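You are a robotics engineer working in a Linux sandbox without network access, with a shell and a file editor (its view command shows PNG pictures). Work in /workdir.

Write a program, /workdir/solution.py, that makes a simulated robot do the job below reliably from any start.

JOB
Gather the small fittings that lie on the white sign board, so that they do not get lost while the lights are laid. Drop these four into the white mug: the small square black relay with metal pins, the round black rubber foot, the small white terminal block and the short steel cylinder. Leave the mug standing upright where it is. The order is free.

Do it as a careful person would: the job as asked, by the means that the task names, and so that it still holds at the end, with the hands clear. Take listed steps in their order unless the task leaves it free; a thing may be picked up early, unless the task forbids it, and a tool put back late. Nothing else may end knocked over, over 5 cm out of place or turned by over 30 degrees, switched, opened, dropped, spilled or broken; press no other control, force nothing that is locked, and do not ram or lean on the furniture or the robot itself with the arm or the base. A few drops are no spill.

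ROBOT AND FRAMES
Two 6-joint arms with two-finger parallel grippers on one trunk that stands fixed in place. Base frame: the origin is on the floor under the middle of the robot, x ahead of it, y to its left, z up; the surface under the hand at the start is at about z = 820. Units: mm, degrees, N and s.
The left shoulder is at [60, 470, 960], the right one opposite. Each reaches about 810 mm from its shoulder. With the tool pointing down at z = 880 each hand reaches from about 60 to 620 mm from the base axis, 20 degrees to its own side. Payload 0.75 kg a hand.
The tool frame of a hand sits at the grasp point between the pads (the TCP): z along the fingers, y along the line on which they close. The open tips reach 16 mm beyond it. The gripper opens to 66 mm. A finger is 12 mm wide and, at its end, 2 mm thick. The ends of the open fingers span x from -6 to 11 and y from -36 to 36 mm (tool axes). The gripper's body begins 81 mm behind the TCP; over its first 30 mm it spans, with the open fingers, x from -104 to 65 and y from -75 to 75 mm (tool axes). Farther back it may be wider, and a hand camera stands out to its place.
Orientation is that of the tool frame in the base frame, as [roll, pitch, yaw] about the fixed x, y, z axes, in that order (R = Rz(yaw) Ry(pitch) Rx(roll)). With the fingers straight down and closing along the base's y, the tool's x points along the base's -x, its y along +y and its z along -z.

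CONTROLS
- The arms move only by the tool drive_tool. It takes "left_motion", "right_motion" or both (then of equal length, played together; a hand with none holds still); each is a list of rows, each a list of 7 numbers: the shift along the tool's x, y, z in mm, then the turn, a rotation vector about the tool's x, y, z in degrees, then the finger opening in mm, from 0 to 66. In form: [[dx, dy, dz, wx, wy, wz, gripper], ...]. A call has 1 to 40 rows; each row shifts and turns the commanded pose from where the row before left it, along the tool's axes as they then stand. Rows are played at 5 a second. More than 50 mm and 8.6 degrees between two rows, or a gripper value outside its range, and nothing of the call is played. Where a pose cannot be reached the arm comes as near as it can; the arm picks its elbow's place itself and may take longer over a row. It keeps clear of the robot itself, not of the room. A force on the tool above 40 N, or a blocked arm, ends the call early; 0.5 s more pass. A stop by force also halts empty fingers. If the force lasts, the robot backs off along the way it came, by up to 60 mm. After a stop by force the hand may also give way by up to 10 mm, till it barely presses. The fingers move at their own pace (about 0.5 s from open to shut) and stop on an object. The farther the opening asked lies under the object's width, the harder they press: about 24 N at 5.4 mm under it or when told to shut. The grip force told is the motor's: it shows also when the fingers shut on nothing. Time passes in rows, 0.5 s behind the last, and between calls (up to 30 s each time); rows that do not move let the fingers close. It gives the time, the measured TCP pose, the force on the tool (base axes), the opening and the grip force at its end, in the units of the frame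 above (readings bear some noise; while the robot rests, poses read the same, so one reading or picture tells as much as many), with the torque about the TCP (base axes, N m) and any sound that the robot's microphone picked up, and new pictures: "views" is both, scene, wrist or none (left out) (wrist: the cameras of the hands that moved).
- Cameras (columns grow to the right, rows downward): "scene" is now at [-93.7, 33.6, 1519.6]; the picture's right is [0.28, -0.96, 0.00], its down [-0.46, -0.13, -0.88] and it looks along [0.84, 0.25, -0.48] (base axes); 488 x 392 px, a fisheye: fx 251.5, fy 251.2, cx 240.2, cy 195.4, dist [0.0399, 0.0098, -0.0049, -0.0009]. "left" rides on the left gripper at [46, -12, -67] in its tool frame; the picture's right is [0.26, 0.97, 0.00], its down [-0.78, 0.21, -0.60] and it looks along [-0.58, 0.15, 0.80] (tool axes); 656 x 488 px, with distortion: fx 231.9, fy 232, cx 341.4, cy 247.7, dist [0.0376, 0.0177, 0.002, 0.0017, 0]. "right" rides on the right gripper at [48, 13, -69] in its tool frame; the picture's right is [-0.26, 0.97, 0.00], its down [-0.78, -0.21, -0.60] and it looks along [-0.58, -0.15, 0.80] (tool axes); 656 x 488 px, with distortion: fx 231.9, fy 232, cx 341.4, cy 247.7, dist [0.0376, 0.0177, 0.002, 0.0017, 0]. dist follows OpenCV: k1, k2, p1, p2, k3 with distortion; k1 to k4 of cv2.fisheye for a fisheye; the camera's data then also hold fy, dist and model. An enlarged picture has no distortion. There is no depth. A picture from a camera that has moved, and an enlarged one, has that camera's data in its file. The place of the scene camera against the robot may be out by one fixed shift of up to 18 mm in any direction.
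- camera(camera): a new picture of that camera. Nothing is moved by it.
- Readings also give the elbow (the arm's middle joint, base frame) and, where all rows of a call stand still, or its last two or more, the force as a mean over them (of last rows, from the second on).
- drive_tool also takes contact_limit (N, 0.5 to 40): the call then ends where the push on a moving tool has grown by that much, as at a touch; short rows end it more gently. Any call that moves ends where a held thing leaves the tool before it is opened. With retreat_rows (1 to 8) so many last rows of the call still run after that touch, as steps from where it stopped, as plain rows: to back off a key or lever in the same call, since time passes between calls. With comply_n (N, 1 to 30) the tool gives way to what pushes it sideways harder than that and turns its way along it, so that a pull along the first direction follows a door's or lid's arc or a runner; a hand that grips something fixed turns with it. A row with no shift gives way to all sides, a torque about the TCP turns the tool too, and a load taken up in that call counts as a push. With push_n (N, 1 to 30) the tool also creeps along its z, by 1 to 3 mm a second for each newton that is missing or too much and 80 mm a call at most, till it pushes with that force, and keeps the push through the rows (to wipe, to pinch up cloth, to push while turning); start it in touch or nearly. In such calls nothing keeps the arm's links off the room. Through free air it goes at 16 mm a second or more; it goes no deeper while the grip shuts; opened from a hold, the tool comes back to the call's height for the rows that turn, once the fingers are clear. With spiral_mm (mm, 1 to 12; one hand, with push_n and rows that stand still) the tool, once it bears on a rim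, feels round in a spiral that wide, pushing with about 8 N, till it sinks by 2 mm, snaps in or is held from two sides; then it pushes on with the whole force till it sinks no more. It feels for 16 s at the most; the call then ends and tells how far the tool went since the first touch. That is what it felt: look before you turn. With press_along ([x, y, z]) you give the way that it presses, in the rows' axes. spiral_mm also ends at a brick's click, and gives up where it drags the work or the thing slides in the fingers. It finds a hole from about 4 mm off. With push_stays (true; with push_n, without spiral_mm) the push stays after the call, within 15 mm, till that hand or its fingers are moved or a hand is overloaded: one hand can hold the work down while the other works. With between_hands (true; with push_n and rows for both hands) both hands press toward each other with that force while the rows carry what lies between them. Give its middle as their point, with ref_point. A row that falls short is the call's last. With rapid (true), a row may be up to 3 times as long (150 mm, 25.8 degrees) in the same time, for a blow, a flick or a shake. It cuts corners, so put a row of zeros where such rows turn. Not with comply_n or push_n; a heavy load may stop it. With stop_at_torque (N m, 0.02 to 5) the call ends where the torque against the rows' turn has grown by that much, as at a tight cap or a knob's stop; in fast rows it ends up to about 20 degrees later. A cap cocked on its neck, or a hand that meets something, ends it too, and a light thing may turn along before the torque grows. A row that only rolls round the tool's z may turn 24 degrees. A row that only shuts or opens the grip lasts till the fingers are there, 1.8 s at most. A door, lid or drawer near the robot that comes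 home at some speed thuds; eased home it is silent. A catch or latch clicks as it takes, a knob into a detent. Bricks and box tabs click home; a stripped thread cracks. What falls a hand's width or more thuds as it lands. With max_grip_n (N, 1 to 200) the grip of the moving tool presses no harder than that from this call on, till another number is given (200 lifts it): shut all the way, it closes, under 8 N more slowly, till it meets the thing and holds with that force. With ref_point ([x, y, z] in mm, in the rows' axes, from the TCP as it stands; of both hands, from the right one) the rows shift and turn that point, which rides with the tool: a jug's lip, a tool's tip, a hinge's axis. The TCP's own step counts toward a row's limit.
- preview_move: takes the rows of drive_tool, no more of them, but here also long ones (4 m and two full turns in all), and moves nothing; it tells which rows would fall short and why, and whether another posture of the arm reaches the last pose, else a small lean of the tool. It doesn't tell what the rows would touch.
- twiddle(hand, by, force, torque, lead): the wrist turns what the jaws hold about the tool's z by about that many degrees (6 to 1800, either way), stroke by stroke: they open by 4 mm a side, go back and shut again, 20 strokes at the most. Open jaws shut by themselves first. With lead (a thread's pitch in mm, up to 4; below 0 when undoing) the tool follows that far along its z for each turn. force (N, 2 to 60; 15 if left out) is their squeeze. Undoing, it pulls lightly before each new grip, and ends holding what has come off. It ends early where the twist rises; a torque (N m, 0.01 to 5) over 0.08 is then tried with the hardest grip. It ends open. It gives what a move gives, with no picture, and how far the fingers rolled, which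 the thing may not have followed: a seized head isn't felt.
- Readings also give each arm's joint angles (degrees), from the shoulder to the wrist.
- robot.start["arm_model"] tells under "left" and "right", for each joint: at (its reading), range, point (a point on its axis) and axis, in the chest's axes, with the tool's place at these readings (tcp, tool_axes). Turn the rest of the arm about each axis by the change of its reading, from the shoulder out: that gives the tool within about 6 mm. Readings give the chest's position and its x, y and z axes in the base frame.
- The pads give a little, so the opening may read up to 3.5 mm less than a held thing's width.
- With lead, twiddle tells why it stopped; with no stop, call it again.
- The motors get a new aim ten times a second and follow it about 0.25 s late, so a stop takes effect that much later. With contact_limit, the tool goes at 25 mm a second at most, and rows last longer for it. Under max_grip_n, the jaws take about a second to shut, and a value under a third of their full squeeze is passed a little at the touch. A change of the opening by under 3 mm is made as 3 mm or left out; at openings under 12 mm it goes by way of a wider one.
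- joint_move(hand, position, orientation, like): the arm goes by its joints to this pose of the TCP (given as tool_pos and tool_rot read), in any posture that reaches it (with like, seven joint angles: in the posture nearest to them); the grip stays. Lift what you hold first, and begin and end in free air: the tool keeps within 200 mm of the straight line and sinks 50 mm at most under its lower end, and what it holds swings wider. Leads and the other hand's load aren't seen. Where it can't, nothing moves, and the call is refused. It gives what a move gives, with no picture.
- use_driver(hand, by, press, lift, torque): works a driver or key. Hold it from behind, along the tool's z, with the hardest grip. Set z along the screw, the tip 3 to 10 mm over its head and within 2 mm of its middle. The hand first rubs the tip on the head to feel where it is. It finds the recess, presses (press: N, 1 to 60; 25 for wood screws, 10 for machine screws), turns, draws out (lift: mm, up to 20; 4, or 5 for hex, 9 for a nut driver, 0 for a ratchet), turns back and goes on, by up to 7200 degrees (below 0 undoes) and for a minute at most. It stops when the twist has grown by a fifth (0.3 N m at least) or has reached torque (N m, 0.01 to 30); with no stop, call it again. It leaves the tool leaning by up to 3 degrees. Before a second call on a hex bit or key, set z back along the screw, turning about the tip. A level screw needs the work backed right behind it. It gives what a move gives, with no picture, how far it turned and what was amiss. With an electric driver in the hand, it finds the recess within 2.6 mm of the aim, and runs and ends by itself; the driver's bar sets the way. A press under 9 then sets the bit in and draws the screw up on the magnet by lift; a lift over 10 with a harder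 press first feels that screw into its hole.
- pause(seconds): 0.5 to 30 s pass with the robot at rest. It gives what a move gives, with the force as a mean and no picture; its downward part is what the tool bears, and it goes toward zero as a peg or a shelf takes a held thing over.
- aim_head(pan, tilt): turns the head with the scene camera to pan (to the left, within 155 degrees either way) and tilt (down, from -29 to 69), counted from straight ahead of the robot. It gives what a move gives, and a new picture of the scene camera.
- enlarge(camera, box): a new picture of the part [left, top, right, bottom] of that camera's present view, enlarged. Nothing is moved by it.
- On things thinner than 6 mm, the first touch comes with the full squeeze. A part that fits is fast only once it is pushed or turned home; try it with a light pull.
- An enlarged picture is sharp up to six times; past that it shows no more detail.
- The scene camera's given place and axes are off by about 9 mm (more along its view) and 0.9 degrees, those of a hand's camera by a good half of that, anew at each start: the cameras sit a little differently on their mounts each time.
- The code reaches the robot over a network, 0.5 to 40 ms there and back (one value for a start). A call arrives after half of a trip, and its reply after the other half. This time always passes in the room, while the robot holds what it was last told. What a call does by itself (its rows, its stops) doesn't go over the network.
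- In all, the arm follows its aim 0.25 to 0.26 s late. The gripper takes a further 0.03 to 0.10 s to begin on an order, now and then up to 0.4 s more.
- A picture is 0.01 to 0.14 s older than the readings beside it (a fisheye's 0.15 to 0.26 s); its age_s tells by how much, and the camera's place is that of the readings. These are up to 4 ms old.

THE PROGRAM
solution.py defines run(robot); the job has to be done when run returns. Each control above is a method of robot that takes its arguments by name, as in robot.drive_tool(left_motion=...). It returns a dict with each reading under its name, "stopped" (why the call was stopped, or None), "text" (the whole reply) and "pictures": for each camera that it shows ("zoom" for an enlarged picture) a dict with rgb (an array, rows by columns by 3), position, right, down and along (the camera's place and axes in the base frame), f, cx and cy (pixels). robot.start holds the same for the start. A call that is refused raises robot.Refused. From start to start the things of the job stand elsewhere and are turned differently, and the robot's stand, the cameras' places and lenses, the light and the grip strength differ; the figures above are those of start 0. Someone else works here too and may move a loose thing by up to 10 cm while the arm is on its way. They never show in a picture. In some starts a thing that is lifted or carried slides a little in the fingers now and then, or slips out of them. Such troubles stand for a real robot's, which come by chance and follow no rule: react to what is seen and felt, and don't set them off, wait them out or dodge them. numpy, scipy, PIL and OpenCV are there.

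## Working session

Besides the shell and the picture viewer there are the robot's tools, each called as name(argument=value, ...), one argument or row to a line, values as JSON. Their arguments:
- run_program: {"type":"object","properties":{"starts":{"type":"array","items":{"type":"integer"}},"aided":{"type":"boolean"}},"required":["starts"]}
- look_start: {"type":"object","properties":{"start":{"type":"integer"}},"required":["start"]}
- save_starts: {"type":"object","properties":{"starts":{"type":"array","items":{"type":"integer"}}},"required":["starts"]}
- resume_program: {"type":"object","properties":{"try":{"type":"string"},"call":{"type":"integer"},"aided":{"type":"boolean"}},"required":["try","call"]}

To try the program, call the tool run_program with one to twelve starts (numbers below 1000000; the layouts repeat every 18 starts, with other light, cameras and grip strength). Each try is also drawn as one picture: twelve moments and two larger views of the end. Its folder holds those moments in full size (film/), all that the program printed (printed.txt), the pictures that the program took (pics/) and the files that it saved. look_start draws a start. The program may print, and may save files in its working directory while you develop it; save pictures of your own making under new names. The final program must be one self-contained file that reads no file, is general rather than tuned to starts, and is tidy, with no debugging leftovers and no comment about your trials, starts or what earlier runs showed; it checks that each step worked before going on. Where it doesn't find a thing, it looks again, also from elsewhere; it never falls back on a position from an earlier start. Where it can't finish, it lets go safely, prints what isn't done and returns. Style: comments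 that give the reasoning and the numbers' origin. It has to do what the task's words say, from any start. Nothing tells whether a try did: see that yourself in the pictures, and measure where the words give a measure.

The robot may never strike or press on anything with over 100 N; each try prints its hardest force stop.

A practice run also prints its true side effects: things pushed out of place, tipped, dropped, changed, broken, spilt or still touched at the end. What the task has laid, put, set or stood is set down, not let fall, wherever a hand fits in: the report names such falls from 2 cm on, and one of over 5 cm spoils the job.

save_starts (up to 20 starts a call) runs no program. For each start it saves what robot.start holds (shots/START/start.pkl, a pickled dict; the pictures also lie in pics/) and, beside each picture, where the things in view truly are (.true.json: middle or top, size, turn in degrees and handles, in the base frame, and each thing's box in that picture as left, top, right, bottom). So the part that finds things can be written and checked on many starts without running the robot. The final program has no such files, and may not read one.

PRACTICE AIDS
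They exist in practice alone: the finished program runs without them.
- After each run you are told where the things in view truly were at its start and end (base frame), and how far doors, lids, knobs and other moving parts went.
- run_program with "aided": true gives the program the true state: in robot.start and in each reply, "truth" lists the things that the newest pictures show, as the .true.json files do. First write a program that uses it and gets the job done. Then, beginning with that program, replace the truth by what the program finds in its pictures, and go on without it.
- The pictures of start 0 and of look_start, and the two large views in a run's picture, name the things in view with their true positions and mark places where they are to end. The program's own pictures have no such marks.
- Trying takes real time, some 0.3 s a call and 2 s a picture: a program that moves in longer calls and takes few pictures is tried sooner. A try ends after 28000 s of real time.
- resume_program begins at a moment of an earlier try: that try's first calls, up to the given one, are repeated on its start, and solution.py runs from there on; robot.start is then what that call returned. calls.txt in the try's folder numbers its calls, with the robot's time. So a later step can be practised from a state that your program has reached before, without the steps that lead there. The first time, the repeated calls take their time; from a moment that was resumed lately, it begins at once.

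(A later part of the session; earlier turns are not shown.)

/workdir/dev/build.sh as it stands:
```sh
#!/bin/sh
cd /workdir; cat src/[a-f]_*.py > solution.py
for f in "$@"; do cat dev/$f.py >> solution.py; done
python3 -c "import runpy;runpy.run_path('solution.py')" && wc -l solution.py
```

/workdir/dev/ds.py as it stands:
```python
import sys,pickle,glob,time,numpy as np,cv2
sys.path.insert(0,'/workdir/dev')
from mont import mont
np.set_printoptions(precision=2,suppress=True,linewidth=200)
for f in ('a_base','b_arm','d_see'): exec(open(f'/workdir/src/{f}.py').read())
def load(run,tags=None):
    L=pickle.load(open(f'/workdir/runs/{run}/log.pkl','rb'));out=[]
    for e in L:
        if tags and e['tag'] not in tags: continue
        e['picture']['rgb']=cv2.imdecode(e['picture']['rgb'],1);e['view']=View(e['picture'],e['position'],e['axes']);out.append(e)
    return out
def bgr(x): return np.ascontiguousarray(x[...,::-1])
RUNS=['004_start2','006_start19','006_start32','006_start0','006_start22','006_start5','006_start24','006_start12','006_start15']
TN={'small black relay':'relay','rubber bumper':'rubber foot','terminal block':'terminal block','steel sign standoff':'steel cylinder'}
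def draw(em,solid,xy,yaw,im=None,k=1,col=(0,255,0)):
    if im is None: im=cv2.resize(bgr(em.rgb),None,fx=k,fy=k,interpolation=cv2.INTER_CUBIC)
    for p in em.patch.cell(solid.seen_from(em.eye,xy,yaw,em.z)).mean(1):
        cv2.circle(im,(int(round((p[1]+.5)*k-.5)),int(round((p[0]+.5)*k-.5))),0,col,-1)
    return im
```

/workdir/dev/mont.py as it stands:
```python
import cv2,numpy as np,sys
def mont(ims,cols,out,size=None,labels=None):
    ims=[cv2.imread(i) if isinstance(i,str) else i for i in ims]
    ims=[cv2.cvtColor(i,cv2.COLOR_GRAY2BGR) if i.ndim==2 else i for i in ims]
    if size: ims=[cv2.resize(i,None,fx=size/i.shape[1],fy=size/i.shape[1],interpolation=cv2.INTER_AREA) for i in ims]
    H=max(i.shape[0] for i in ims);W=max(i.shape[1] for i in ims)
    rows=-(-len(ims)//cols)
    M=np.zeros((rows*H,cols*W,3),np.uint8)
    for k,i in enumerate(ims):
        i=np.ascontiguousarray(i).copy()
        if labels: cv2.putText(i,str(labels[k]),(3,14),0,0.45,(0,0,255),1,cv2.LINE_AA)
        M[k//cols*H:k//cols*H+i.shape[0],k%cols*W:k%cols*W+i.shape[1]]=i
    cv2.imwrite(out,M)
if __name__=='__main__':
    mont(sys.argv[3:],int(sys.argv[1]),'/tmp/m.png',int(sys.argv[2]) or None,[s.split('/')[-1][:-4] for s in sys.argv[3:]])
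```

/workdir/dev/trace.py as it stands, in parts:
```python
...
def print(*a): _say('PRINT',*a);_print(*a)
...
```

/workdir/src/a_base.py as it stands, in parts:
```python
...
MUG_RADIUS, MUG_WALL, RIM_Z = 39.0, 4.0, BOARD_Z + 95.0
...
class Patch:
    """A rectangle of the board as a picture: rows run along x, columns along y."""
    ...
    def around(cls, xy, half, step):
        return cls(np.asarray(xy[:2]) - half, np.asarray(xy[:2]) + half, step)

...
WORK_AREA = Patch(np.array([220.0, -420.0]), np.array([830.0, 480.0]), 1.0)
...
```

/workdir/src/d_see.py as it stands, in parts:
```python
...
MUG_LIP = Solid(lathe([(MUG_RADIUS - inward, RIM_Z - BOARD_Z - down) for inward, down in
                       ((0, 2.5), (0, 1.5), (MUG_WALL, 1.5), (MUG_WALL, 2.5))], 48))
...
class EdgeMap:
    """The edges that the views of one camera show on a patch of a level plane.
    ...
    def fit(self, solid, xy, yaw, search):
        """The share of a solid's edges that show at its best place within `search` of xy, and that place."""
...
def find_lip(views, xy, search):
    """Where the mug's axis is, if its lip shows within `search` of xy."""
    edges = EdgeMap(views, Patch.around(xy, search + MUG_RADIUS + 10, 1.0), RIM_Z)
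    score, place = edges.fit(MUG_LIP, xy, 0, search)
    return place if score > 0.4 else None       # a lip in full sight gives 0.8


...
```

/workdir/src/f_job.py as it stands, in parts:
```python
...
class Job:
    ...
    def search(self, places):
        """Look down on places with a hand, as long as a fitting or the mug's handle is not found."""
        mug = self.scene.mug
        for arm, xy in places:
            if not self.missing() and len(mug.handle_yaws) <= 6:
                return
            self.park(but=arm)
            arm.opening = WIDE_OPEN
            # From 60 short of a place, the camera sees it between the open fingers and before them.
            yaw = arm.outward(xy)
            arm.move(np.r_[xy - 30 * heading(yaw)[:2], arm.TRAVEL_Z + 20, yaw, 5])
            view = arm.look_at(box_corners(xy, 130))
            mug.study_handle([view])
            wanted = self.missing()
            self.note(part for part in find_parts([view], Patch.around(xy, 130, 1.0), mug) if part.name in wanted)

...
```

```bash
cd /workdir; cut -c1-190 runs/007_start32/trace.txt | head -70; cat > dev/t_lip.py <<'E'
exec(open('/workdir/dev/ds.py').read())
for run in sys.argv[1:]:
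    L=load(run)
    # mug place from first survey
    H=[e['view'] for e in L if e['tag']=='head']
    print(run,len(L))
    sv=[e for e in L if e['tag']=='head' and abs(e['aim'][2]-820)<1]
    mug=find_lip([e['view'] for e in sv[12:24]],(WORK_AREA.low+WORK_AREA.high)/2,450)
    print('mug',mug)
    for i,e in enumerate(L):
        if e['tag']=='wide' or (e['tag']=='head' and e['aim'][2]>850):
            edges=EdgeMap([e['view']],Patch.around(mug,115+MUG_RADIUS+10,1.0),RIM_Z)
            s0,p0=edges.fit(MUG_LIP,mug,0,12);s1,p1=edges.fit(MUG_LIP,mug,0,115)
            d=np.linalg.norm(e['tool'][0][:2]-mug) if 'tool' in e else 0
            print(i,e['tag'],'d%.0f z%.0f'%(d,e['position'][2]),'near %.2f'%s0,p0-mug,'far %.2f'%s1,p1-mug, '***' if s1>.4 and np.linalg.norm(p1-mug)>12 else '')
E
python3 dev/t_lip.py 007_start2 007_start32 007_start24 007_start19 | awk '{print}' | cut -c1-110 | awk '/\*\*\*/{n++; if(n%3) next} {print}' | head -150
```

```text
  82|  53 cal [-0.4 -1.   1.  -2.1 -6.8  0. ] [array([-2.4, -0.4,  1. ,  2.6,  3.3,  2.6]), array([ 1.6,  0. ,  0.6,  0.1, -3.3, -0.7])]
 115|  53 board [480.  60.] [70. 75.] ['relay0 [389.5 237.5] 30 m0.16', 'termi0 [458. -25.] 45 m0.18', 'steel0 [452.5 -74. ] 0 m0.22', 'rubbe0 [559.5 234.5] 0 m0.26']
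 118|  53 pick rubbe0 [559.5 234.5] 0 m0.26 l [560. 234. 835. -25.   5.] o49 c0.1
 138|  76   mug True [480.  60.]
 144|  79   mug True [480.  60.]
 145|  79 PRINT Setback: the rubber foot is not where it was seen
 175|  87 board [480.  60.] [70. 75.] ['relay0 [389.5 237.5] 30 m0.15', 'termi0 [458.  -24.5] 45 m0.18', 'steel0 [452.5 -74. ] 0 m0.21', 'rubbe0 [626.5 286.5] 0 m0.24']
 176|  87 pick rubbe0 [626.5 286.5] 0 m0.24 l [626. 287. 836. -18.  15.] o49 c0.5
 194| 106   mug True [480.  60.]
 197| 108   mug True [480.  60.]
 198| 108   seen rubbe0 [630.  286.5] 0 m0.24 [3.5 0. ]
 201| 112   down [629. 287. 836. -18.  15.] miss [-1.8 -4.3 -1.9] tip 0.9 [2.9, -1.5, 5.4]
 201| 112   grip 0 from 49.0 at [631. 291. 838.] miss [-1.8 -4.3 -1.9]
 203| 113   width 17.1
 212| 118   mug True [484.  57.]
 222| 125   grip 26 from 17.0 at [484.  56. 921.] miss [ 0.8  0.6 -2. ]
 226| 128 pick steel0 [452.5 -74. ] 0 m0.21 r [453. -73. 840.  30.   5.] o49 c0.1
 239| 140   mug True [480.  60.]
 243| 144   mug True [480.  60.]
 244| 144   seen steel0 [454.5 -75. ] 0 m0.30 [ 2. -1.]
 248| 148   down [455. -74. 840.  30.   5.] miss [-0.8 -0.5 -1.5] tip 5.4 [2.4, 2.3, 5.3]
 248| 148   grip 0 from 49.0 at [456. -74. 842.] miss [-0.8 -0.5 -1.5]
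 250| 149   width 17.8
 258| 153   mug True [484.  66.]
 259| 153 set_down r [304. -60. 841.  59.   5.] o49 c0.8
 266| 158   mug True [480.  60.]
 273| 162   down [304. -60. 840.  59.   5.] miss [ 0.5  0.9 -0.4] tip 4.1 [2.3, 2.8, 10.5]
 273| 162   grip 49 from 17.8 at [303. -61. 841.] miss [ 0.5  0.9 -0.4]
 279| 167 pick steel0 [302.8 -62.6] 29 m0.30 l [303. -63. 841. -65.  10.] o49 c0.2
 293| 180   mug False [480.  60.]
 296| 182 PRINT Setback: the mug is not where it stood
 351| 211 board [480.  60.] [ 65.  70.  75. 295. 300.] ['steel0 [302.5 -59. ] 0 m0.22', 'relay0 [389.5 237.5] 30 m0.16', 'termi0 [457.5 -24.5] 45 m0.18']
 352| 211 pick steel0 [302.5 -59. ] 0 m0.22 l [303. -59. 841. -35.  10.] o49 c0.3
 359| 218 PRINT Setback: the mug is not where it stood
 405| 244 board [480.  60.] [65. 70. 75.] ['steel0 [302.5 -59.5] 0 m0.22', 'relay0 [389.5 237.5] 30 m0.16', 'termi0 [457.5 -24.5] 45 m0.18']
 406| 244 pick steel0 [302.5 -59.5] 0 m0.22 l [302. -60. 841. -95.  10.] o49 c0.3
 414| 250   mug False [480.  60.]
 418| 254 PRINT Setback: the mug is not where it stood
 472| 284 board [480.  60.] [ 65.  70.  75. 295. 300.] ['steel0 [302.5 -59.5] 0 m0.21', 'relay0 [389.5 237.5] 30 m0.16', 'termi0 [457.5 -24.5] 45 m0.18']
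 475| 284 pick steel0 [302.5 -59.5] 0 m0.21 l [ 303.  -59.  841. -125.   15.] o49 c1.0
 483| 292   mug True [481.  60.]
 485| 294 PRINT Setback: the mug is not where it stood
 543| 327 board [480.  60.] [ 65.  70.  75. 295. 300.] ['steel0 [302.5 -59.5] 0 m0.22', 'relay0 [389.5 237.5] 30 m0.15', 'termi0 [457.5 -24.5] 45 m0.18']
 545| 327 pick steel0 [302.5 -59.5] 0 m0.22 l [302. -59. 841.  -5.  15.] o49 c1.0
 551| 333 PRINT Setback: the mug is not where it stood
 601| 361 board [480.  60.] [ 65.  70.  75. 295.] ['steel0 [302.5 -59.5] 0 m0.22', 'relay0 [389.5 237.5] 30 m0.16', 'termi0 [457.5 -24.5] 45 m0.18']
 603| 361 pick steel0 [302.5 -59.5] 0 m0.22 l [302. -58. 841. -65.  25.] o49 c1.3
 610| 368 PRINT Setback: the mug is not where it stood
 658| 394 board [480.  60.] [ 65.  70.  75. 295.] ['steel0 [302.5 -59.5] 0 m0.21', 'relay0 [389.5 237.5] 30 m0.16', 'termi0 [457.5 -24.5] 45 m0.18']
 659| 394 pick steel0 [302.5 -59.5] 0 m0.21 l [303. -58. 841. -95.  25.] o49 c1.4
 667| 402   mug True [480.  60.]
 671| 405 PRINT Setback: the mug is not where it stood
 720| 433 board [480.  60.] [ 65.  70.  75. 300.] ['steel0 [302.5 -59.5] 0 m0.21', 'relay0 [389. 238.] 30 m0.15', 'termi0 [457.5 -24.5] 45 m0.19']
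 721| 433 pick steel0 [302.5 -59.5] 0 m0.21 l [301. -59. 841. -35.  25.] o49 c1.4
 728| 441 PRINT Setback: the mug is not where it stood
 778| 469 board [480.  60.] [ 65.  70.  75. 295. 300.] ['steel0 [302.5 -59.5] 0 m0.20', 'relay0 [389.5 237.5] 30 m0.16', 'termi0 [457.5 -24.5] 45 m0.18']
 780| 469 pick steel0 [302.5 -59.5] 0 m0.20 l [301. -59. 841.  -5.  30.] o49 c2.2
 787| 475   mug True [480.  60.]
 791| 479   mug True [480.  60.]
 792| 479   seen steel0 [301.5 -62. ] 0 m0.20 [-1.  -2.5]
 795| 483   down [300. -62. 841.  -6.  30.] miss [-0.5 -0.  -1.5] tip 5.5 [-0.4, -4.1, 4.9]
 795| 483   grip 0 from 49.0 at [300. -62. 843.] miss [-0.5 -0.  -1.5]
 797| 484   width 17.8
 805| 490   mug True [483.  57.]
 812| 495   grip 27 from 17.8 at [484.  56. 920.] miss [-0.2  0.1 -1.4]
 817| 497 pick relay0 [389.5 237.5] 30 m0.16 l [390. 236. 835. -60.   0.] o34 c7.6
 822| 502   mug True [480.  60.]
 826| 505   mug True [480.  60.]
 826| 505   seen relay0 [388.  239.5] 30 m0.24 [-1.5  2. ]
 830| 508   down [389. 238. 835. -60.   0.] miss [ 1.2 -0.1 -0.6] tip -0.5 [2.0, -1.2, 5.6]
007_start2 201
mug [473. 132.]
13 wide d213 z1119 near 0.78 [-5. -5.] far 0.78 [-5. -5.] 
14 wide d159 z1050 near 0.14 [-5.  2.] far 0.24 [ 73. -28.] 
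15 wide d81 z1025 near 0.66 [ 3. -2.] far 0.66 [ 3. -2.] 
16 wide d91 z1049 near 0.83 [ 1. -3.] far 0.83 [ 1. -3.] 
17 wide d142 z1068 near 0.14 [ 1. -3.] far 0.23 [-70.  66.] 
19 wide d429 z1117 near 0.35 [12. -7.] far 0.37 [13. -6.] 
20 wide d239 z1043 near 0.31 [ 7. -7.] far 0.31 [ 7. -7.] 
21 wide d198 z1018 near 0.24 [6. 6.] far 0.24 [6. 6.] 
22 wide d353 z1041 near 0.46 [1. 3.] far 0.46 [1. 3.] 
23 wide d317 z1056 near 0.59 [-3. -2.] far 0.59 [-3. -2.] 
37 head d0 z1488 near 0.78 [0. 0.] far 0.78 [0. 0.] 
38 head d0 z1488 near 0.79 [0. 0.] far 0.79 [0. 0.] 
40 wide d1 z1044 near 0.55 [ 3. -1.] far 0.55 [ 3. -1.] 
41 head d0 z1488 near 0.79 [0. 1.] far 0.79 [0. 1.] 
42 head d0 z1488 near 0.81 [0. 0.] far 0.81 [0. 0.] 
44 head d0 z1488 near 0.78 [0. 0.] far 0.78 [0. 0.] 
75 head d0 z1488 near 0.25 [-2.  7.] far 0.41 [-73. -18.] ***
105 head d0 z1488 near 0.16 [-1.  2.] far 0.31 [-71. -21.] 
106 wide d218 z1045 near 0.05 [-10.   1.] far 0.27 [ 60. -64.] 
122 head d0 z1488 near 0.31 [-3.  1.] far 0.43 [-73. -18.] ***
137 head d0 z1488 near 0.21 [ 5. -1.] far 0.35 [-94.  71.] 
138 wide d218 z1029 near 0.67 [2. 0.] far 0.67 [2. 0.] 
139 head d0 z1488 near 0.77 [0. 1.] far 0.77 [0. 1.] 
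141 wide d1 z1045 near 0.53 [ 2. -1.] far 0.53 [ 2. -1.] 
142 head d0 z1488 near 0.79 [0. 1.] far 0.79 [0. 1.] 
143 head d0 z1488 near 0.78 [-1.  1.] far 0.78 [-1.  1.] 
145 head d0 z1488 near 0.49 [-1.  1.] far 0.49 [-1.  1.] 
146 head d0 z1488 near 0.18 [2. 5.] far 0.33 [32. 73.] 
147 wide d183 z1046 near 0.17 [1. 1.] far 0.20 [64. 11.] 
163 head d0 z1488 near 0.23 [  2. -10.] far 0.34 [24. 78.] 
164 wide d187 z1046 near 0.03 [-12.  -2.] far 0.18 [-51. -13.] 
180 head d0 z1488 near 0.25 [-7. 11.] far 0.29 [-71. 115.] 
181 wide d185 z1029 near 0.14 [-12.   4.] far 0.21 [-87. -15.] 
182 head d0 z1488 near 0.67 [1. 0.] far 0.67 [1. 0.] 
184 wide d5 z1041 near 0.64 [1. 0.] far 0.64 [1. 0.] 
185 head d0 z1488 near 0.77 [0. 0.] far 0.77 [0. 0.] 
186 head d0 z1488 near 0.78 [0. 0.] far 0.78 [0. 0.] 
188 wide d1 z1047 near 0.53 [1. 0.] far 0.53 [1. 0.] 
007_start32 239
mug [480.  60.]
13 wide d266 z1121 near 0.04 [-12. -12.] far 0.46 [  9. -46.] ***
16 wide d163 z1046 near 0.64 [ -5. -12.] far 0.82 [ -6. -15.] ***
20 wide d193 z1048 near 0.37 [12. -5.] far 0.69 [21. -9.] ***
22 wide d283 z1047 near 0.54 [-1.  1.] far 0.54 [-1.  1.] 
23 wide d259 z1061 near 0.64 [-3. -1.] far 0.64 [-3. -1.] 
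36 head d0 z1485 near 0.79 [0. 0.] far 0.79 [0. 0.] 
37 head d0 z1485 near 0.80 [0. 0.] far 0.80 [0. 0.] 
51 head d0 z1485 near 0.78 [0. 0.] far 0.78 [0. 0.] 
52 head d0 z1485 near 0.79 [0. 0.] far 0.79 [0. 0.] 
54 wide d6 z1032 near 0.56 [ 4. -3.] far 0.56 [ 4. -3.] 
55 head d0 z1485 near 0.77 [0. 0.] far 0.77 [0. 0.] 
56 head d0 z1485 near 0.78 [0. 0.] far 0.78 [0. 0.] 
58 wide d11 z1027 near 0.73 [4. 6.] far 0.73 [4. 6.] 
59 head d0 z1485 near 0.73 [0. 0.] far 0.73 [0. 0.] 
60 head d0 z1485 near 0.20 [ -6. -11.] far 0.35 [-76.  -6.] 
61 wide d214 z1038 near 0.01 [-12. -10.] far 0.18 [-73. -75.] 
76 head d0 z1485 near 0.15 [-12.  -9.] far 0.48 [64. 90.] ***
90 head d0 z1485 near 0.27 [0. 1.] far 0.34 [-75.  -9.] 
91 wide d212 z1026 near 0.00 [-12. -12.] far 0.13 [-105. -111.] 
106 head d0 z1485 near 0.48 [1. 0.] far 0.48 [1. 0.] 
121 head d0 z1485 near 0.22 [0. 0.] far 0.46 [64. 90.] ***
149 head d0 z1485 near 0.63 [0. 0.] far 0.63 [0. 0.] 
164 head d0 z1485 near 0.06 [12. 11.] far 0.47 [65. 89.] ***
178 head d0 z1485 near 0.79 [0. 0.] far 0.79 [0. 0.] 
179 head d0 z1485 near 0.79 [0. 0.] far 0.79 [0. 0.] 
181 wide d2 z1023 near 0.60 [ 3. -3.] far 0.60 [ 3. -3.] 
182 head d0 z1485 near 0.79 [0. 0.] far 0.79 [0. 0.] 
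183 head d0 z1485 near 0.79 [0. 0.] far 0.79 [0. 0.] 
185 wide d2 z1026 near 0.53 [ 2. -2.] far 0.53 [ 2. -2.] 
186 wide d91 z1013 near 0.44 [1. 4.] far 0.44 [1. 4.] 
187 wide d89 z924 near 0.26 [6. 6.] far 0.32 [ -1. -55.] 
188 head d0 z1485 near 0.80 [0. 0.] far 0.80 [0. 0.] 
190 wide d12 z1004 near 0.60 [4. 5.] far 0.60 [4. 5.] 
191 head d0 z1485 near 0.79 [0. 0.] far 0.79 [0. 0.] 
192 head d0 z1485 near 0.73 [0. 0.] far 0.73 [0. 0.] 
207 head d0 z1485 near 0.57 [0. 0.] far 0.57 [0. 0.] 
222 head d0 z1485 near 0.12 [10.  4.] far 0.29 [-29. -27.] 
223 wide d207 z1029 near 0.00 [-12. -12.] far 0.17 [-114. -115.] 
224 head d0 z1485 near 0.46 [1. 0.] far 0.46 [1. 0.] 
226 wide d2 z1025 near 0.52 [ 2. -3.] far 0.52 [ 2. -3.] 
007_start24 264
mug [457. 109.]
13 wide d217 z1118 near 0.23 [ 3. 12.] far 0.80 [ 3. 22.] ***
14 wide d137 z1047 near 0.43 [-5.  1.] far 0.43 [-5.  1.] 
15 wide d57 z1027 near 0.59 [-2. -1.] far 0.59 [-2. -1.] 
16 wide d112 z1050 near 0.82 [-1. -1.] far 0.82 [-1. -1.] 
17 wide d132 z1061 near 0.54 [-1. -2.] far 0.54 [-1. -2.] 
20 wide d212 z1051 near 0.31 [0. 2.] far 0.31 [0. 2.] 
21 wide d171 z1028 near 0.23 [2. 5.] far 0.26 [115. -91.] 
22 wide d330 z1051 near 0.46 [-1.  9.] far 0.46 [-1.  9.] 
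23 wide d286 z1064 near 0.60 [-1.  3.] far 0.60 [-1.  3.] 
37 head d0 z1502 near 0.77 [0. 0.] far 0.77 [0. 0.] 
38 head d0 z1502 near 0.78 [0. 0.] far 0.78 [0. 0.] 
40 wide d3 z1037 near 0.51 [0. 0.] far 0.51 [0. 0.] 
58 head d0 z1502 near 0.30 [-1.  3.] far 0.38 [-71. -12.] 
59 wide d191 z1016 near 0.00 [-12. -12.] far 0.21 [ 82. -60.] 
60 head d0 z1502 near 0.33 [-7.  9.] far 0.48 [99. 23.] ***
94 head d0 z1502 near 0.23 [ 2. -1.] far 0.35 [-71. -11.] 
95 wide d189 z998 near 0.00 [-12. -12.] far 0.20 [ 63. -59.] 
96 head d0 z1502 near 0.48 [0. 0.] far 0.48 [0. 0.] 
98 wide d3 z1032 near 0.63 [0. 0.] far 0.63 [0. 0.] 
99 head d0 z1502 near 0.75 [-1.  1.] far 0.75 [-1.  1.] 
117 head d0 z1502 near 0.76 [0. 1.] far 0.76 [0. 1.] 
118 head d0 z1502 near 0.14 [-3.  7.] far 0.43 [111.  23.] ***
135 head d0 z1502 near 0.76 [-1.  1.] far 0.76 [-1.  1.] 
136 head d0 z1502 near 0.77 [-1.  1.] far 0.77 [-1.  1.] 
138 head d0 z1502 near 0.76 [-1.  0.] far 0.76 [-1.  0.] 
156 head d0 z1502 near 0.56 [-1.  1.] far 0.56 [-1.  1.] 
174 head d0 z1502 near 0.22 [-1.  1.] far 0.47 [99. 23.] ***
191 head d0 z1502 near 0.77 [0. 1.] far 0.77 [0. 1.] 
226 head d0 z1502 near 0.54 [-1.  0.] far 0.54 [-1.  0.] 
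227 head d0 z1502 near 0.33 [0. 4.] far 0.45 [102.  25.] ***
244 head d0 z1502 near 0.77 [0. 1.] far 0.77 [0. 1.] 
245 head d0 z1502 near 0.77 [-1.  0.] far 0.77 [-1.  0.] 
247 wide d5 z1032 near 0.63 [0. 0.] far 0.63 [0. 0.] 
248 wide d96 z1004 near 0.47 [-1. -2.] far 0.47 [-1. -2.] 
249 head d0 z1502 near 0.77 [0. 1.] far 0.77 [0. 1.] 
251 wide d1 z1038 near 0.61 [-1.  0.] far 0.61 [-1.  0.] 
007_start19 65
mug [471. -31.]
14 wide d170 z1042 near 0.76 [6. 2.] far 0.76 [6. 2.] 
15 wide d101 z1017 near 0.67 [7. 0.] far 0.67 [7. 0.] 
16 wide d252 z1040 near 0.74 [9. 0.] far 0.74 [9. 0.] 
17 wide d229 z1053 near 0.75 [7. 2.] far 0.75 [7. 2.] 
19 wide d282 z1119 near 0.01 [ 12. -11.] far 0.36 [47. 36.] 
20 wide d146 z1049 near 0.75 [5. 0.] far 0.75 [5. 0.] 
21 wide d51 z1027 near 0.71 [ 7. -1.] far 0.71 [ 7. -1.] 
22 wide d188 z1050 near 0.61 [0. 3.] far 0.61 [0. 3.] 
23 wide d184 z1062 near 0.70 [1. 1.] far 0.70 [1. 1.] 
36 head d0 z1485 near 0.79 [0. 0.] far 0.79 [0. 0.] 
37 head d0 z1485 near 0.81 [0. 1.] far 0.81 [0. 1.] 
39 wide d3 z1026 near 0.62 [2. 1.] far 0.62 [2. 1.] 
40 head d0 z1485 near 0.78 [0. 0.] far 0.78 [0. 0.] 
41 head d0 z1485 near 0.83 [1. 1.] far 0.83 [1. 1.] 
43 wide d9 z1023 near 0.71 [2. 1.] far 0.71 [2. 1.] 
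44 wide d96 z1013 near 0.78 [ 2. -2.] far 0.78 [ 2. -2.] 
45 wide d94 z922 near 0.25 [12. -8.] far 0.30 [-31.  52.] 
46 head d0 z1485 near 0.80 [1. 0.] far 0.80 [1. 0.] 
48 wide d5 z1009 near 0.76 [ 3. -2.] far 0.76 [ 3. -2.] 
49 head d0 z1485 near 0.80 [1. 0.] far 0.80 [1. 0.] 
50 head d0 z1485 near 0.81 [0. 0.] far 0.81 [0. 0.] 
52 wide d2 z1006 near 0.68 [ 4. -3.] far 0.68 [ 4. -3.] 
```

```bash
cd /workdir; cat dev/mont.py; cat > dev/t_lip2.py <<'E'
exec(open('/workdir/dev/ds.py').read())
ims=[]
for run,mug,idx in (('007_start2',(473,132),(75,106,138,140)),('007_start32',(480,60),(76,61,164,54)),('007_start24',(457,109),(60,118,227,59))):
    L=load(run);mug=np.array(mug,float)
    for i in idx:
        e=L[i]
        edges=EdgeMap([e['view']],Patch.around(mug,115+MUG_RADIUS+10,1.0),RIM_Z)
        s1,p1=edges.fit(MUG_LIP,mug,0,115)
        im=draw(edges,MUG_LIP,p1,0,col=(0,0,255));im=draw(edges,MUG_LIP,mug,0,im)
        im=np.ascontiguousarray(im[::-1,::-1]);cv2.putText(im,f"{e['tag']} {i} {s1:.2f}",(5,20),0,.6,(255,0,0),2);ims.append(im)
cv2.imwrite('/tmp/a.png',np.vstack([np.hstack(ims[k:k+4]) for k in (0,4,8)]))
E
python3 dev/t_lip2.py
```

```text
import cv2,numpy as np,sys
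def mont(ims,cols,out,size=None,labels=None):
    ims=[cv2.imread(i) if isinstance(i,str) else i for i in ims]
    ims=[cv2.cvtColor(i,cv2.COLOR_GRAY2BGR) if i.ndim==2 else i for i in ims]
    if size: ims=[cv2.resize(i,None,fx=size/i.shape[1],fy=size/i.shape[1],interpolation=cv2.INTER_AREA) for i in ims]
    H=max(i.shape[0] for i in ims);W=max(i.shape[1] for i in ims)
    rows=-(-len(ims)//cols)
    M=np.zeros((rows*H,cols*W,3),np.uint8)
    for k,i in enumerate(ims):
        i=np.ascontiguousarray(i).copy()
        if labels: cv2.putText(i,str(labels[k]),(3,14),0,0.45,(0,0,255),1,cv2.LINE_AA)
        M[k//cols*H:k//cols*H+i.shape[0],k%cols*W:k%cols*W+i.shape[1]]=i
    cv2.imwrite(out,M)
if __name__=='__main__':
    mont(sys.argv[3:],int(sys.argv[1]),'/tmp/m.png',int(sys.argv[2]) or None,[s.split('/')[-1][:-4] for s in sys.argv[3:]])
```

View /tmp/a.png

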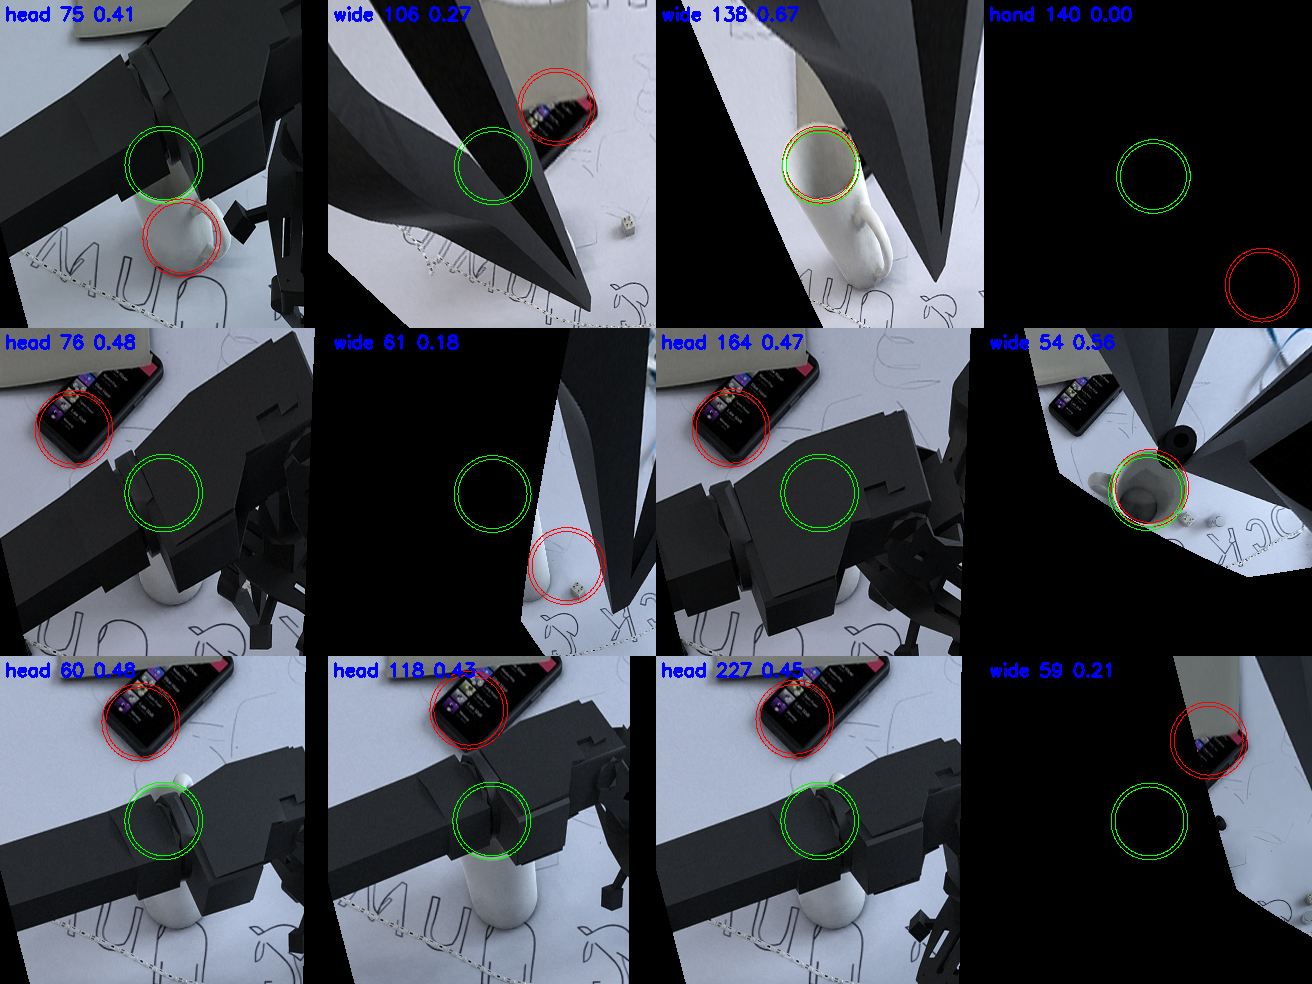

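```bash
cd /workdir; python3 - <<'E'
import re
p='src/d_see.py';s=open(p).read()
s=s.replace('''    score, place = edges.fit(MUG_LIP, xy, 0, search)
    return place if score > 0.4 else None       # a lip in full sight gives 0.8
''','''    # A lip in full sight scores 0.8, and the phone's round end up to 0.5.  So a
    # half-hidden lip is believed only where it is expected.
    for reach, least in ((search, 0.58), (8, 0.4)):
        score, place = edges.fit(MUG_LIP, xy, 0, reach)
        if score > least:
            return place
    return None
''')
open(p,'w').write(s)
p='src/f_job.py';s=open(p).read()
s=s.replace("# From 60 short of a place, the camera sees it between the open fingers and before them.","# From 30 short of a place, the camera sees it between the open fingers and before them.")
open(p,'w').write(s)
E
dev/build.sh trace
```

```text
1412 solution.py
```

run_program(
  starts=[108,109,111,112,113,115,116,117],
)

```text
start 108: the program ran to its end; ended at 227 s after 170 calls; force stops 0; side effects: none; picture: runs/008_start108/film.png
truly, at the start (base frame, mm): mug middle [511.0, 77.0, 867.0], turned -179.0 degrees; terminal block middle [666.0, -114.0, 826.0], turned 51.0 degrees; steel sign standoff middle [483.0, 11.0, 829.0], turned -32.0 degrees; curled blue liner scrap middle [405.0, -369.0, 834.0], its own corners [[438.0, -442.0, 837.0], [435.0, -339.0, 829.0], [439.0, -337.0, 827.0], [438.0, -437.0, 837.0]], 66% lying open
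truly, at the end (base frame, mm): small black relay middle [522.0, 94.0, 836.0], turned 15.0 degrees; mug middle [511.0, 77.0, 867.0], turned -179.0 degrees; terminal block middle [550.0, 92.0, 837.0], turned 50.0 degrees; rubber bumper middle [545.0, 71.0, 831.0], turned -15.0 degrees; steel sign standoff middle [508.0, 70.0, 836.0], turned 6.0 degrees; curled blue liner scrap middle [405.0, -369.0, 834.0], its own corners [[438.0, -442.0, 837.0], [435.0, -339.0, 829.0], [439.0, -337.0, 827.0], [438.0, -437.0, 837.0]], 66% lying open; self-adhesive light strip middle [533.0, -340.0, 829.0], its own corners [[502.0, -345.0, 821.0], [881.0, -205.0, 823.0], [881.0, -205.0, 829.0], [500.0, -350.0, 821.0]], 98% lying open; blue backing liner middle [535.0, -340.0, 829.0], its own corners [[462.0, -329.0, 826.0], [880.0, -204.0, 823.0], [880.0, -204.0, 829.0], [461.0, -333.0, 822.0]], 99% lying open
truly, parts that move: black smartphone side button slides from 0 (shut) to 1 (open) mm: -0 at the start, -0 to -0 on the way, -0 at the end
The relay is in the mug.
The rubber foot is in the mug.
The terminal block is in the mug.
The steel cylinder is in the mug.

start 109: the program ran to its end; ended at 255 s after 177 calls; force stops 0; side effects: none; picture: runs/008_start109/film.png
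truly, at the start (base frame, mm): small black relay middle [432.0, 57.0, 824.0], turned 118.0 degrees; mug middle [462.0, -36.0, 867.0], turned -144.0 degrees; terminal block middle [567.0, -164.0, 826.0], turned 116.0 degrees; rubber bumper middle [674.0, 175.0, 824.0], turned -22.0 degrees; steel sign standoff middle [461.0, -228.0, 829.0], turned 101.0 degrees; curled blue liner scrap middle [405.0, -419.0, 834.0], its own corners [[438.0, -492.0, 837.0], [435.0, -389.0, 829.0], [439.0, -387.0, 827.0], [438.0, -487.0, 837.0]], 66% lying open; self-adhesive light strip middle [534.0, -390.0, 829.0], its own corners [[502.0, -395.0, 821.0], [881.0, -255.0, 823.0], [881.0, -255.0, 829.0], [501.0, -399.0, 821.0]], 98% lying open; blue backing liner middle [535.0, -390.0, 829.0], its own corners [[462.0, -379.0, 826.0], [880.0, -254.0, 823.0], [880.0, -254.0, 829.0], [461.0, -383.0, 822.0]], 99% lying open
truly, at the end (base frame, mm): small black relay middle [502.0, -26.0, 839.0], turned 120.0 degrees; mug middle [463.0, -36.0, 867.0], turned -144.0 degrees; rubber bumper middle [496.0, -7.0, 836.0], turned -29.0 degrees; steel sign standoff middle [463.0, -41.0, 836.0], turned 162.0 degrees; curled blue liner scrap middle [405.0, -419.0, 834.0], its own corners [[438.0, -492.0, 837.0], [435.0, -389.0, 829.0], [439.0, -387.0, 827.0], [438.0, -487.0, 837.0]], 66% lying open; self-adhesive light strip middle [534.0, -390.0, 829.0], its own corners [[502.0, -395.0, 821.0], [881.0, -255.0, 823.0], [881.0, -255.0, 829.0], [501.0, -399.0, 821.0]], 98% lying open; blue backing liner middle [535.0, -390.0, 829.0], its own corners [[462.0, -379.0, 826.0], [880.0, -254.0, 823.0], [880.0, -254.0, 829.0], [461.0, -383.0, 822.0]], 99% lying open
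truly, parts that move: black smartphone side button slides from 0 (shut) to 1 (open) mm: -0 at the start, -0 to -0 on the way, -0 at the end
Setback: the terminal block is not where it was seen
The relay is in the mug.
The rubber foot is in the mug.
The terminal block is in the mug.
The steel cylinder is in the mug.

start 111: the program ran to its end; ended at 211 s after 153 calls; force stops 0; side effects: none; picture: runs/008_start111/film.png
truly, at the start (base frame, mm): small black relay middle [457.0, 226.0, 824.0], turned 46.0 degrees; mug middle [557.0, 52.0, 867.0], turned -93.0 degrees; terminal block middle [568.0, -68.0, 826.0], turned -26.0 degrees; rubber bumper middle [638.0, 243.0, 824.0], turned 33.0 degrees; steel sign standoff middle [381.0, -55.0, 829.0], turned 174.0 degrees; curled blue liner scrap middle [405.0, -319.0, 834.0], its own corners [[438.0, -392.0, 837.0], [435.0, -289.0, 829.0], [439.0, -287.0, 827.0], [438.0, -387.0, 837.0]], 66% lying open; self-adhesive light strip middle [534.0, -290.0, 829.0], its own corners [[502.0, -295.0, 821.0], [881.0, -155.0, 823.0], [881.0, -155.0, 829.0], [501.0, -299.0, 821.0]], 98% lying open; blue backing liner middle [535.0, -290.0, 829.0], its own corners [[462.0, -279.0, 826.0], [880.0, -154.0, 823.0], [880.0, -154.0, 829.0], [461.0, -283.0, 822.0]], 99% lying open
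truly, at the end (base frame, mm): small black relay middle [552.0, 62.0, 831.0], turned -2.0 degrees; mug middle [557.0, 52.0, 867.0], turned -93.0 degrees; terminal block middle [567.0, 82.0, 837.0], turned -141.0 degrees; rubber bumper middle [580.0, 61.0, 831.0], turned 155.0 degrees; steel sign standoff middle [544.0, 58.0, 845.0], turned 11.0 degrees; curled blue liner scrap middle [405.0, -319.0, 834.0], its own corners [[438.0, -392.0, 837.0], [435.0, -289.0, 829.0], [439.0, -287.0, 827.0], [438.0, -387.0, 837.0]], 66% lying open; self-adhesive light strip middle [534.0, -290.0, 829.0], its own corners [[502.0, -295.0, 821.0], [881.0, -155.0, 823.0], [881.0, -155.0, 829.0], [501.0, -299.0, 821.0]], 98% lying open; blue backing liner middle [535.0, -290.0, 829.0], its own corners [[462.0, -279.0, 826.0], [880.0, -154.0, 823.0], [880.0, -154.0, 829.0], [461.0, -283.0, 822.0]], 99% lying open
truly, parts that move: black smartphone side button slides from 0 (shut) to 1 (open) mm: -0 at the start, -0 to -0 on the way, -0 at the end
The relay is in the mug.
The rubber foot is in the mug.
The terminal block is in the mug.
The steel cylinder is in the mug.

start 112: the program ran to its end; ended at 225 s after 164 calls; force stops 0; side effects: none; picture: runs/008_start112/film.png
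truly, at the start (base frame, mm): small black relay middle [516.0, 255.0, 825.0], turned -150.0 degrees; mug middle [596.0, 165.0, 867.0], turned 93.0 degrees; terminal block middle [514.0, 18.0, 826.0], turned -5.0 degrees; rubber bumper middle [535.0, 58.0, 824.0], turned -149.0 degrees; steel sign standoff middle [607.0, -17.0, 829.0], turned -94.0 degrees; curled blue liner scrap middle [455.0, -369.0, 834.0], its own corners [[488.0, -442.0, 837.0], [485.0, -339.0, 829.0], [489.0, -337.0, 827.0], [488.0, -437.0, 837.0]], 66% lying open
truly, at the end (base frame, mm): small black relay middle [608.0, 142.0, 831.0], turned 151.0 degrees; mug middle [596.0, 165.0, 867.0], turned 93.0 degrees; terminal block middle [588.0, 148.0, 833.0], turned 141.0 degrees; steel sign standoff middle [611.0, 136.0, 845.0], turned -125.0 degrees; curled blue liner scrap middle [455.0, -369.0, 834.0], its own corners [[488.0, -442.0, 837.0], [485.0, -339.0, 829.0], [489.0, -337.0, 827.0], [488.0, -437.0, 837.0]], 66% lying open; self-adhesive light strip middle [584.0, -340.0, 829.0], its own corners [[552.0, -345.0, 821.0], [931.0, -205.0, 823.0], [931.0, -205.0, 829.0], [551.0, -349.0, 821.0]], 98% lying open; blue backing liner middle [585.0, -340.0, 829.0], its own corners [[512.0, -329.0, 826.0], [930.0, -204.0, 823.0], [930.0, -204.0, 829.0], [511.0, -333.0, 822.0]], 99% lying open
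truly, parts that move: black smartphone side button slides from 0 (shut) to 1 (open) mm: -0 at the start, -0 to -0 on the way, -0 at the end
The relay is in the mug.
The rubber foot is in the mug.
The terminal block is in the mug.
The steel cylinder is in the mug.

start 113: the program ran to its end; ended at 233 s after 168 calls; force stops 0; side effects: none; picture: runs/008_start113/film.png
truly, at the start (base frame, mm): small black relay middle [522.0, 87.0, 824.0], turned -147.0 degrees; mug middle [534.0, -125.0, 867.0], turned -9.0 degrees; terminal block middle [440.0, -71.0, 826.0], turned -160.0 degrees; rubber bumper middle [447.0, 42.0, 824.0], turned -23.0 degrees; steel sign standoff middle [397.0, -113.0, 829.0], turned 156.0 degrees; curled blue liner scrap middle [405.0, -419.0, 834.0], its own corners [[438.0, -492.0, 837.0], [435.0, -389.0, 829.0], [439.0, -387.0, 827.0], [438.0, -487.0, 837.0]], 66% lying open; self-adhesive light strip middle [534.0, -390.0, 829.0], its own corners [[502.0, -395.0, 821.0], [881.0, -255.0, 823.0], [881.0, -255.0, 829.0], [501.0, -399.0, 821.0]], 98% lying open; blue backing liner middle [535.0, -390.0, 829.0], its own corners [[462.0, -379.0, 826.0], [880.0, -254.0, 823.0], [880.0, -254.0, 829.0], [461.0, -383.0, 822.0]], 99% lying open
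truly, at the end (base frame, mm): small black relay middle [534.0, -117.0, 848.0], turned -103.0 degrees; mug middle [534.0, -125.0, 867.0], turned -9.0 degrees; terminal block middle [523.0, -113.0, 833.0], turned 37.0 degrees; rubber bumper middle [502.0, -120.0, 831.0], turned 166.0 degrees; steel sign standoff middle [533.0, -131.0, 836.0], turned 49.0 degrees; curled blue liner scrap middle [405.0, -419.0, 834.0], its own corners [[438.0, -492.0, 837.0], [435.0, -389.0, 829.0], [439.0, -387.0, 827.0], [438.0, -487.0, 837.0]], 66% lying open; self-adhesive light strip middle [534.0, -390.0, 829.0], its own corners [[502.0, -395.0, 821.0], [881.0, -255.0, 823.0], [881.0, -255.0, 829.0], [501.0, -399.0, 821.0]], 98% lying open; blue backing liner middle [535.0, -390.0, 829.0], its own corners [[462.0, -379.0, 826.0], [880.0, -254.0, 823.0], [880.0, -254.0, 829.0], [461.0, -383.0, 822.0]], 99% lying open
truly, parts that move: black smartphone side button slides from 0 (shut) to 1 (open) mm: -0 at the start, -0 to -0 on the way, -0 at the end
Setback: the left hand did not get down to its place
The relay is in the mug.
The rubber foot is in the mug.
The terminal block is in the mug.
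The steel cylinder is in the mug.

start 115: the program ran to its end; ended at 231 s after 167 calls; force stops 0; side effects: none; picture: runs/008_start115/film.png
truly, at the start (base frame, mm): small black relay middle [371.0, 229.0, 824.0], turned 169.0 degrees; mug middle [499.0, 115.0, 867.0], turned 26.0 degrees; terminal block middle [452.0, -115.0, 826.0], turned 63.0 degrees; rubber bumper middle [495.0, 268.0, 824.0], turned -4.0 degrees; steel sign standoff middle [393.0, -44.0, 829.0], turned -87.0 degrees; curled blue liner scrap middle [405.0, -319.0, 834.0], its own corners [[438.0, -392.0, 837.0], [435.0, -289.0, 829.0], [439.0, -287.0, 827.0], [438.0, -387.0, 837.0]], 66% lying open; self-adhesive light strip middle [533.0, -290.0, 829.0], its own corners [[502.0, -295.0, 821.0], [881.0, -155.0, 823.0], [881.0, -155.0, 829.0], [500.0, -300.0, 821.0]], 98% lying open; blue backing liner middle [535.0, -290.0, 829.0], its own corners [[462.0, -279.0, 826.0], [880.0, -154.0, 823.0], [880.0, -154.0, 829.0], [461.0, -283.0, 822.0]], 99% lying open
truly, at the end (base frame, mm): small black relay middle [501.0, 93.0, 837.0], turned -36.0 degrees; mug middle [499.0, 115.0, 867.0], turned 26.0 degrees; terminal block middle [474.0, 87.0, 839.0], turned 61.0 degrees; rubber bumper middle [485.0, 103.0, 831.0], turned -22.0 degrees; steel sign standoff middle [479.0, 119.0, 836.0], turned -59.0 degrees; curled blue liner scrap middle [405.0, -319.0, 834.0], its own corners [[438.0, -392.0, 837.0], [435.0, -289.0, 829.0], [439.0, -287.0, 827.0], [438.0, -387.0, 837.0]], 66% lying open; self-adhesive light strip middle [533.0, -290.0, 829.0], its own corners [[502.0, -295.0, 821.0], [881.0, -155.0, 823.0], [881.0, -155.0, 829.0], [500.0, -300.0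, 821.0]], 98% lying open; blue backing liner middle [535.0, -290.0, 829.0], its own corners [[462.0, -279.0, 826.0], [880.0, -154.0, 823.0], [880.0, -154.0, 829.0], [461.0, -283.0, 822.0]], 99% lying open
truly, parts that move: black smartphone side button slides from 0 (shut) to 1 (open) mm: -0 at the start, -0 to -0 on the way, -0 at the end
The relay is in the mug.
The rubber foot is in the mug.
The terminal block is in the mug.
The steel cylinder is in the mug.

start 116: the program ran to its end; ended at 271 s after 188 calls; force stops 0; side effects: none; picture: runs/008_start116/film.png
truly, at the start (base frame, mm): small black relay middle [460.0, 45.0, 824.0], turned 150.0 degrees; mug middle [552.0, 89.0, 867.0], turned 86.0 degrees; terminal block middle [678.0, -132.0, 826.0], turned -168.0 degrees; rubber bumper middle [632.0, 205.0, 824.0], turned 103.0 degrees; steel sign standoff middle [489.0, -120.0, 829.0], turned 81.0 degrees; curled blue liner scrap middle [405.0, -369.0, 834.0], its own corners [[438.0, -442.0, 837.0], [435.0, -339.0, 829.0], [439.0, -337.0, 827.0], [438.0, -437.0, 837.0]], 66% lying open; self-adhesive light strip middle [534.0, -340.0, 829.0], its own corners [[502.0, -345.0, 821.0], [881.0, -205.0, 823.0], [881.0, -205.0, 829.0], [501.0, -349.0, 821.0]], 98% lying open; blue backing liner middle [535.0, -340.0, 829.0], its own corners [[462.0, -329.0, 826.0], [880.0, -204.0, 823.0], [880.0, -204.0, 829.0], [461.0, -333.0, 822.0]], 99% lying open
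truly, at the end (base frame, mm): small black relay middle [565.0, 54.0, 836.0], turned -89.0 degrees; mug middle [552.0, 89.0, 867.0], turned 86.0 degrees; terminal block middle [546.0, 57.0, 833.0], turned -141.0 degrees; rubber bumper middle [527.0, 70.0, 832.0], turned -66.0 degrees; steel sign standoff middle [570.0, 77.0, 836.0], turned -103.0 degrees; curled blue liner scrap middle [405.0, -369.0, 834.0], its own corners [[438.0, -442.0, 837.0], [435.0, -339.0, 829.0], [439.0, -337.0, 827.0], [438.0, -437.0, 837.0]], 66% lying open; self-adhesive light strip middle [534.0, -340.0, 829.0], its own corners [[502.0, -345.0, 821.0], [881.0, -205.0, 823.0], [881.0, -205.0, 829.0], [501.0, -349.0, 821.0]], 98% lying open; blue backing liner middle [535.0, -340.0, 829.0], its own corners [[462.0, -329.0, 826.0], [880.0, -204.0, 823.0], [880.0, -204.0, 829.0], [461.0, -333.0, 822.0]], 99% lying open
truly, parts that move: black smartphone side button slides from 0 (shut) to 1 (open) mm: -0 at the start, -0 to -0 on the way, -0 at the end
The relay is in the mug.
The rubber foot is in the mug.
The terminal block is in the mug.
The steel cylinder is in the mug.

start 117: the program ran to its end; ended at 176 s after 137 calls; force stops 0; side effects: none; picture: runs/008_start117/film.png
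truly, at the start (base frame, mm): small black relay middle [447.0, 111.0, 824.0], turned -124.0 degrees; mug middle [539.0, 217.0, 867.0], turned 177.0 degrees; terminal block middle [434.0, 20.0, 826.0], turned 164.0 degrees; rubber bumper middle [625.0, 326.0, 824.0], turned -90.0 degrees; steel sign standoff middle [384.0, 87.0, 829.0], turned -1.0 degrees; curled blue liner scrap middle [405.0, -319.0, 834.0], its own corners [[438.0, -392.0, 837.0], [435.0, -289.0, 829.0], [439.0, -287.0, 827.0], [438.0, -387.0, 837.0]], 66% lying open; self-adhesive light strip middle [533.0, -290.0, 829.0], its own corners [[502.0, -295.0, 821.0], [881.0, -155.0, 823.0], [881.0, -155.0, 829.0], [500.0, -300.0, 821.0]], 98% lying open; blue backing liner middle [535.0, -290.0, 829.0], its own corners [[462.0, -279.0, 826.0], [880.0, -154.0, 823.0], [880.0, -154.0, 829.0], [461.0, -283.0, 822.0]], 99% lying open
truly, at the end (base frame, mm): small black relay middle [572.0, 217.0, 839.0], turned 115.0 degrees; mug middle [539.0, 217.0, 867.0], turned 177.0 degrees; terminal block middle [547.0, 234.0, 837.0], turned -160.0 degrees; rubber bumper middle [554.0, 212.0, 831.0], turned -109.0 degrees; steel sign standoff middle [565.0, 196.0, 836.0], turned 116.0 degrees; curled blue liner scrap middle [405.0, -319.0, 834.0], its own corners [[438.0, -392.0, 837.0], [435.0, -289.0, 829.0], [439.0, -287.0, 827.0], [438.0, -387.0, 837.0]], 66% lying open; self-adhesive light strip middle [533.0, -290.0, 829.0], its own corners [[502.0, -295.0, 821.0], [881.0, -155.0, 823.0], [881.0, -155.0, 829.0], [500.0, -300.0, 821.0]], 98% lying open; blue backing liner middle [535.0, -290.0, 829.0], its own corners [[462.0, -279.0, 826.0], [880.0, -154.0, 823.0], [880.0, -154.0, 829.0], [461.0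, -283.0, 822.0]], 99% lying open
truly, parts that move: black smartphone side button slides from 0 (shut) to 1 (open) mm: -0 at the start, -0 to -0 on the way, -0 at the end
The relay is in the mug.
The rubber foot is in the mug.
The terminal block is in the mug.
The steel cylinder is in the mug.
```

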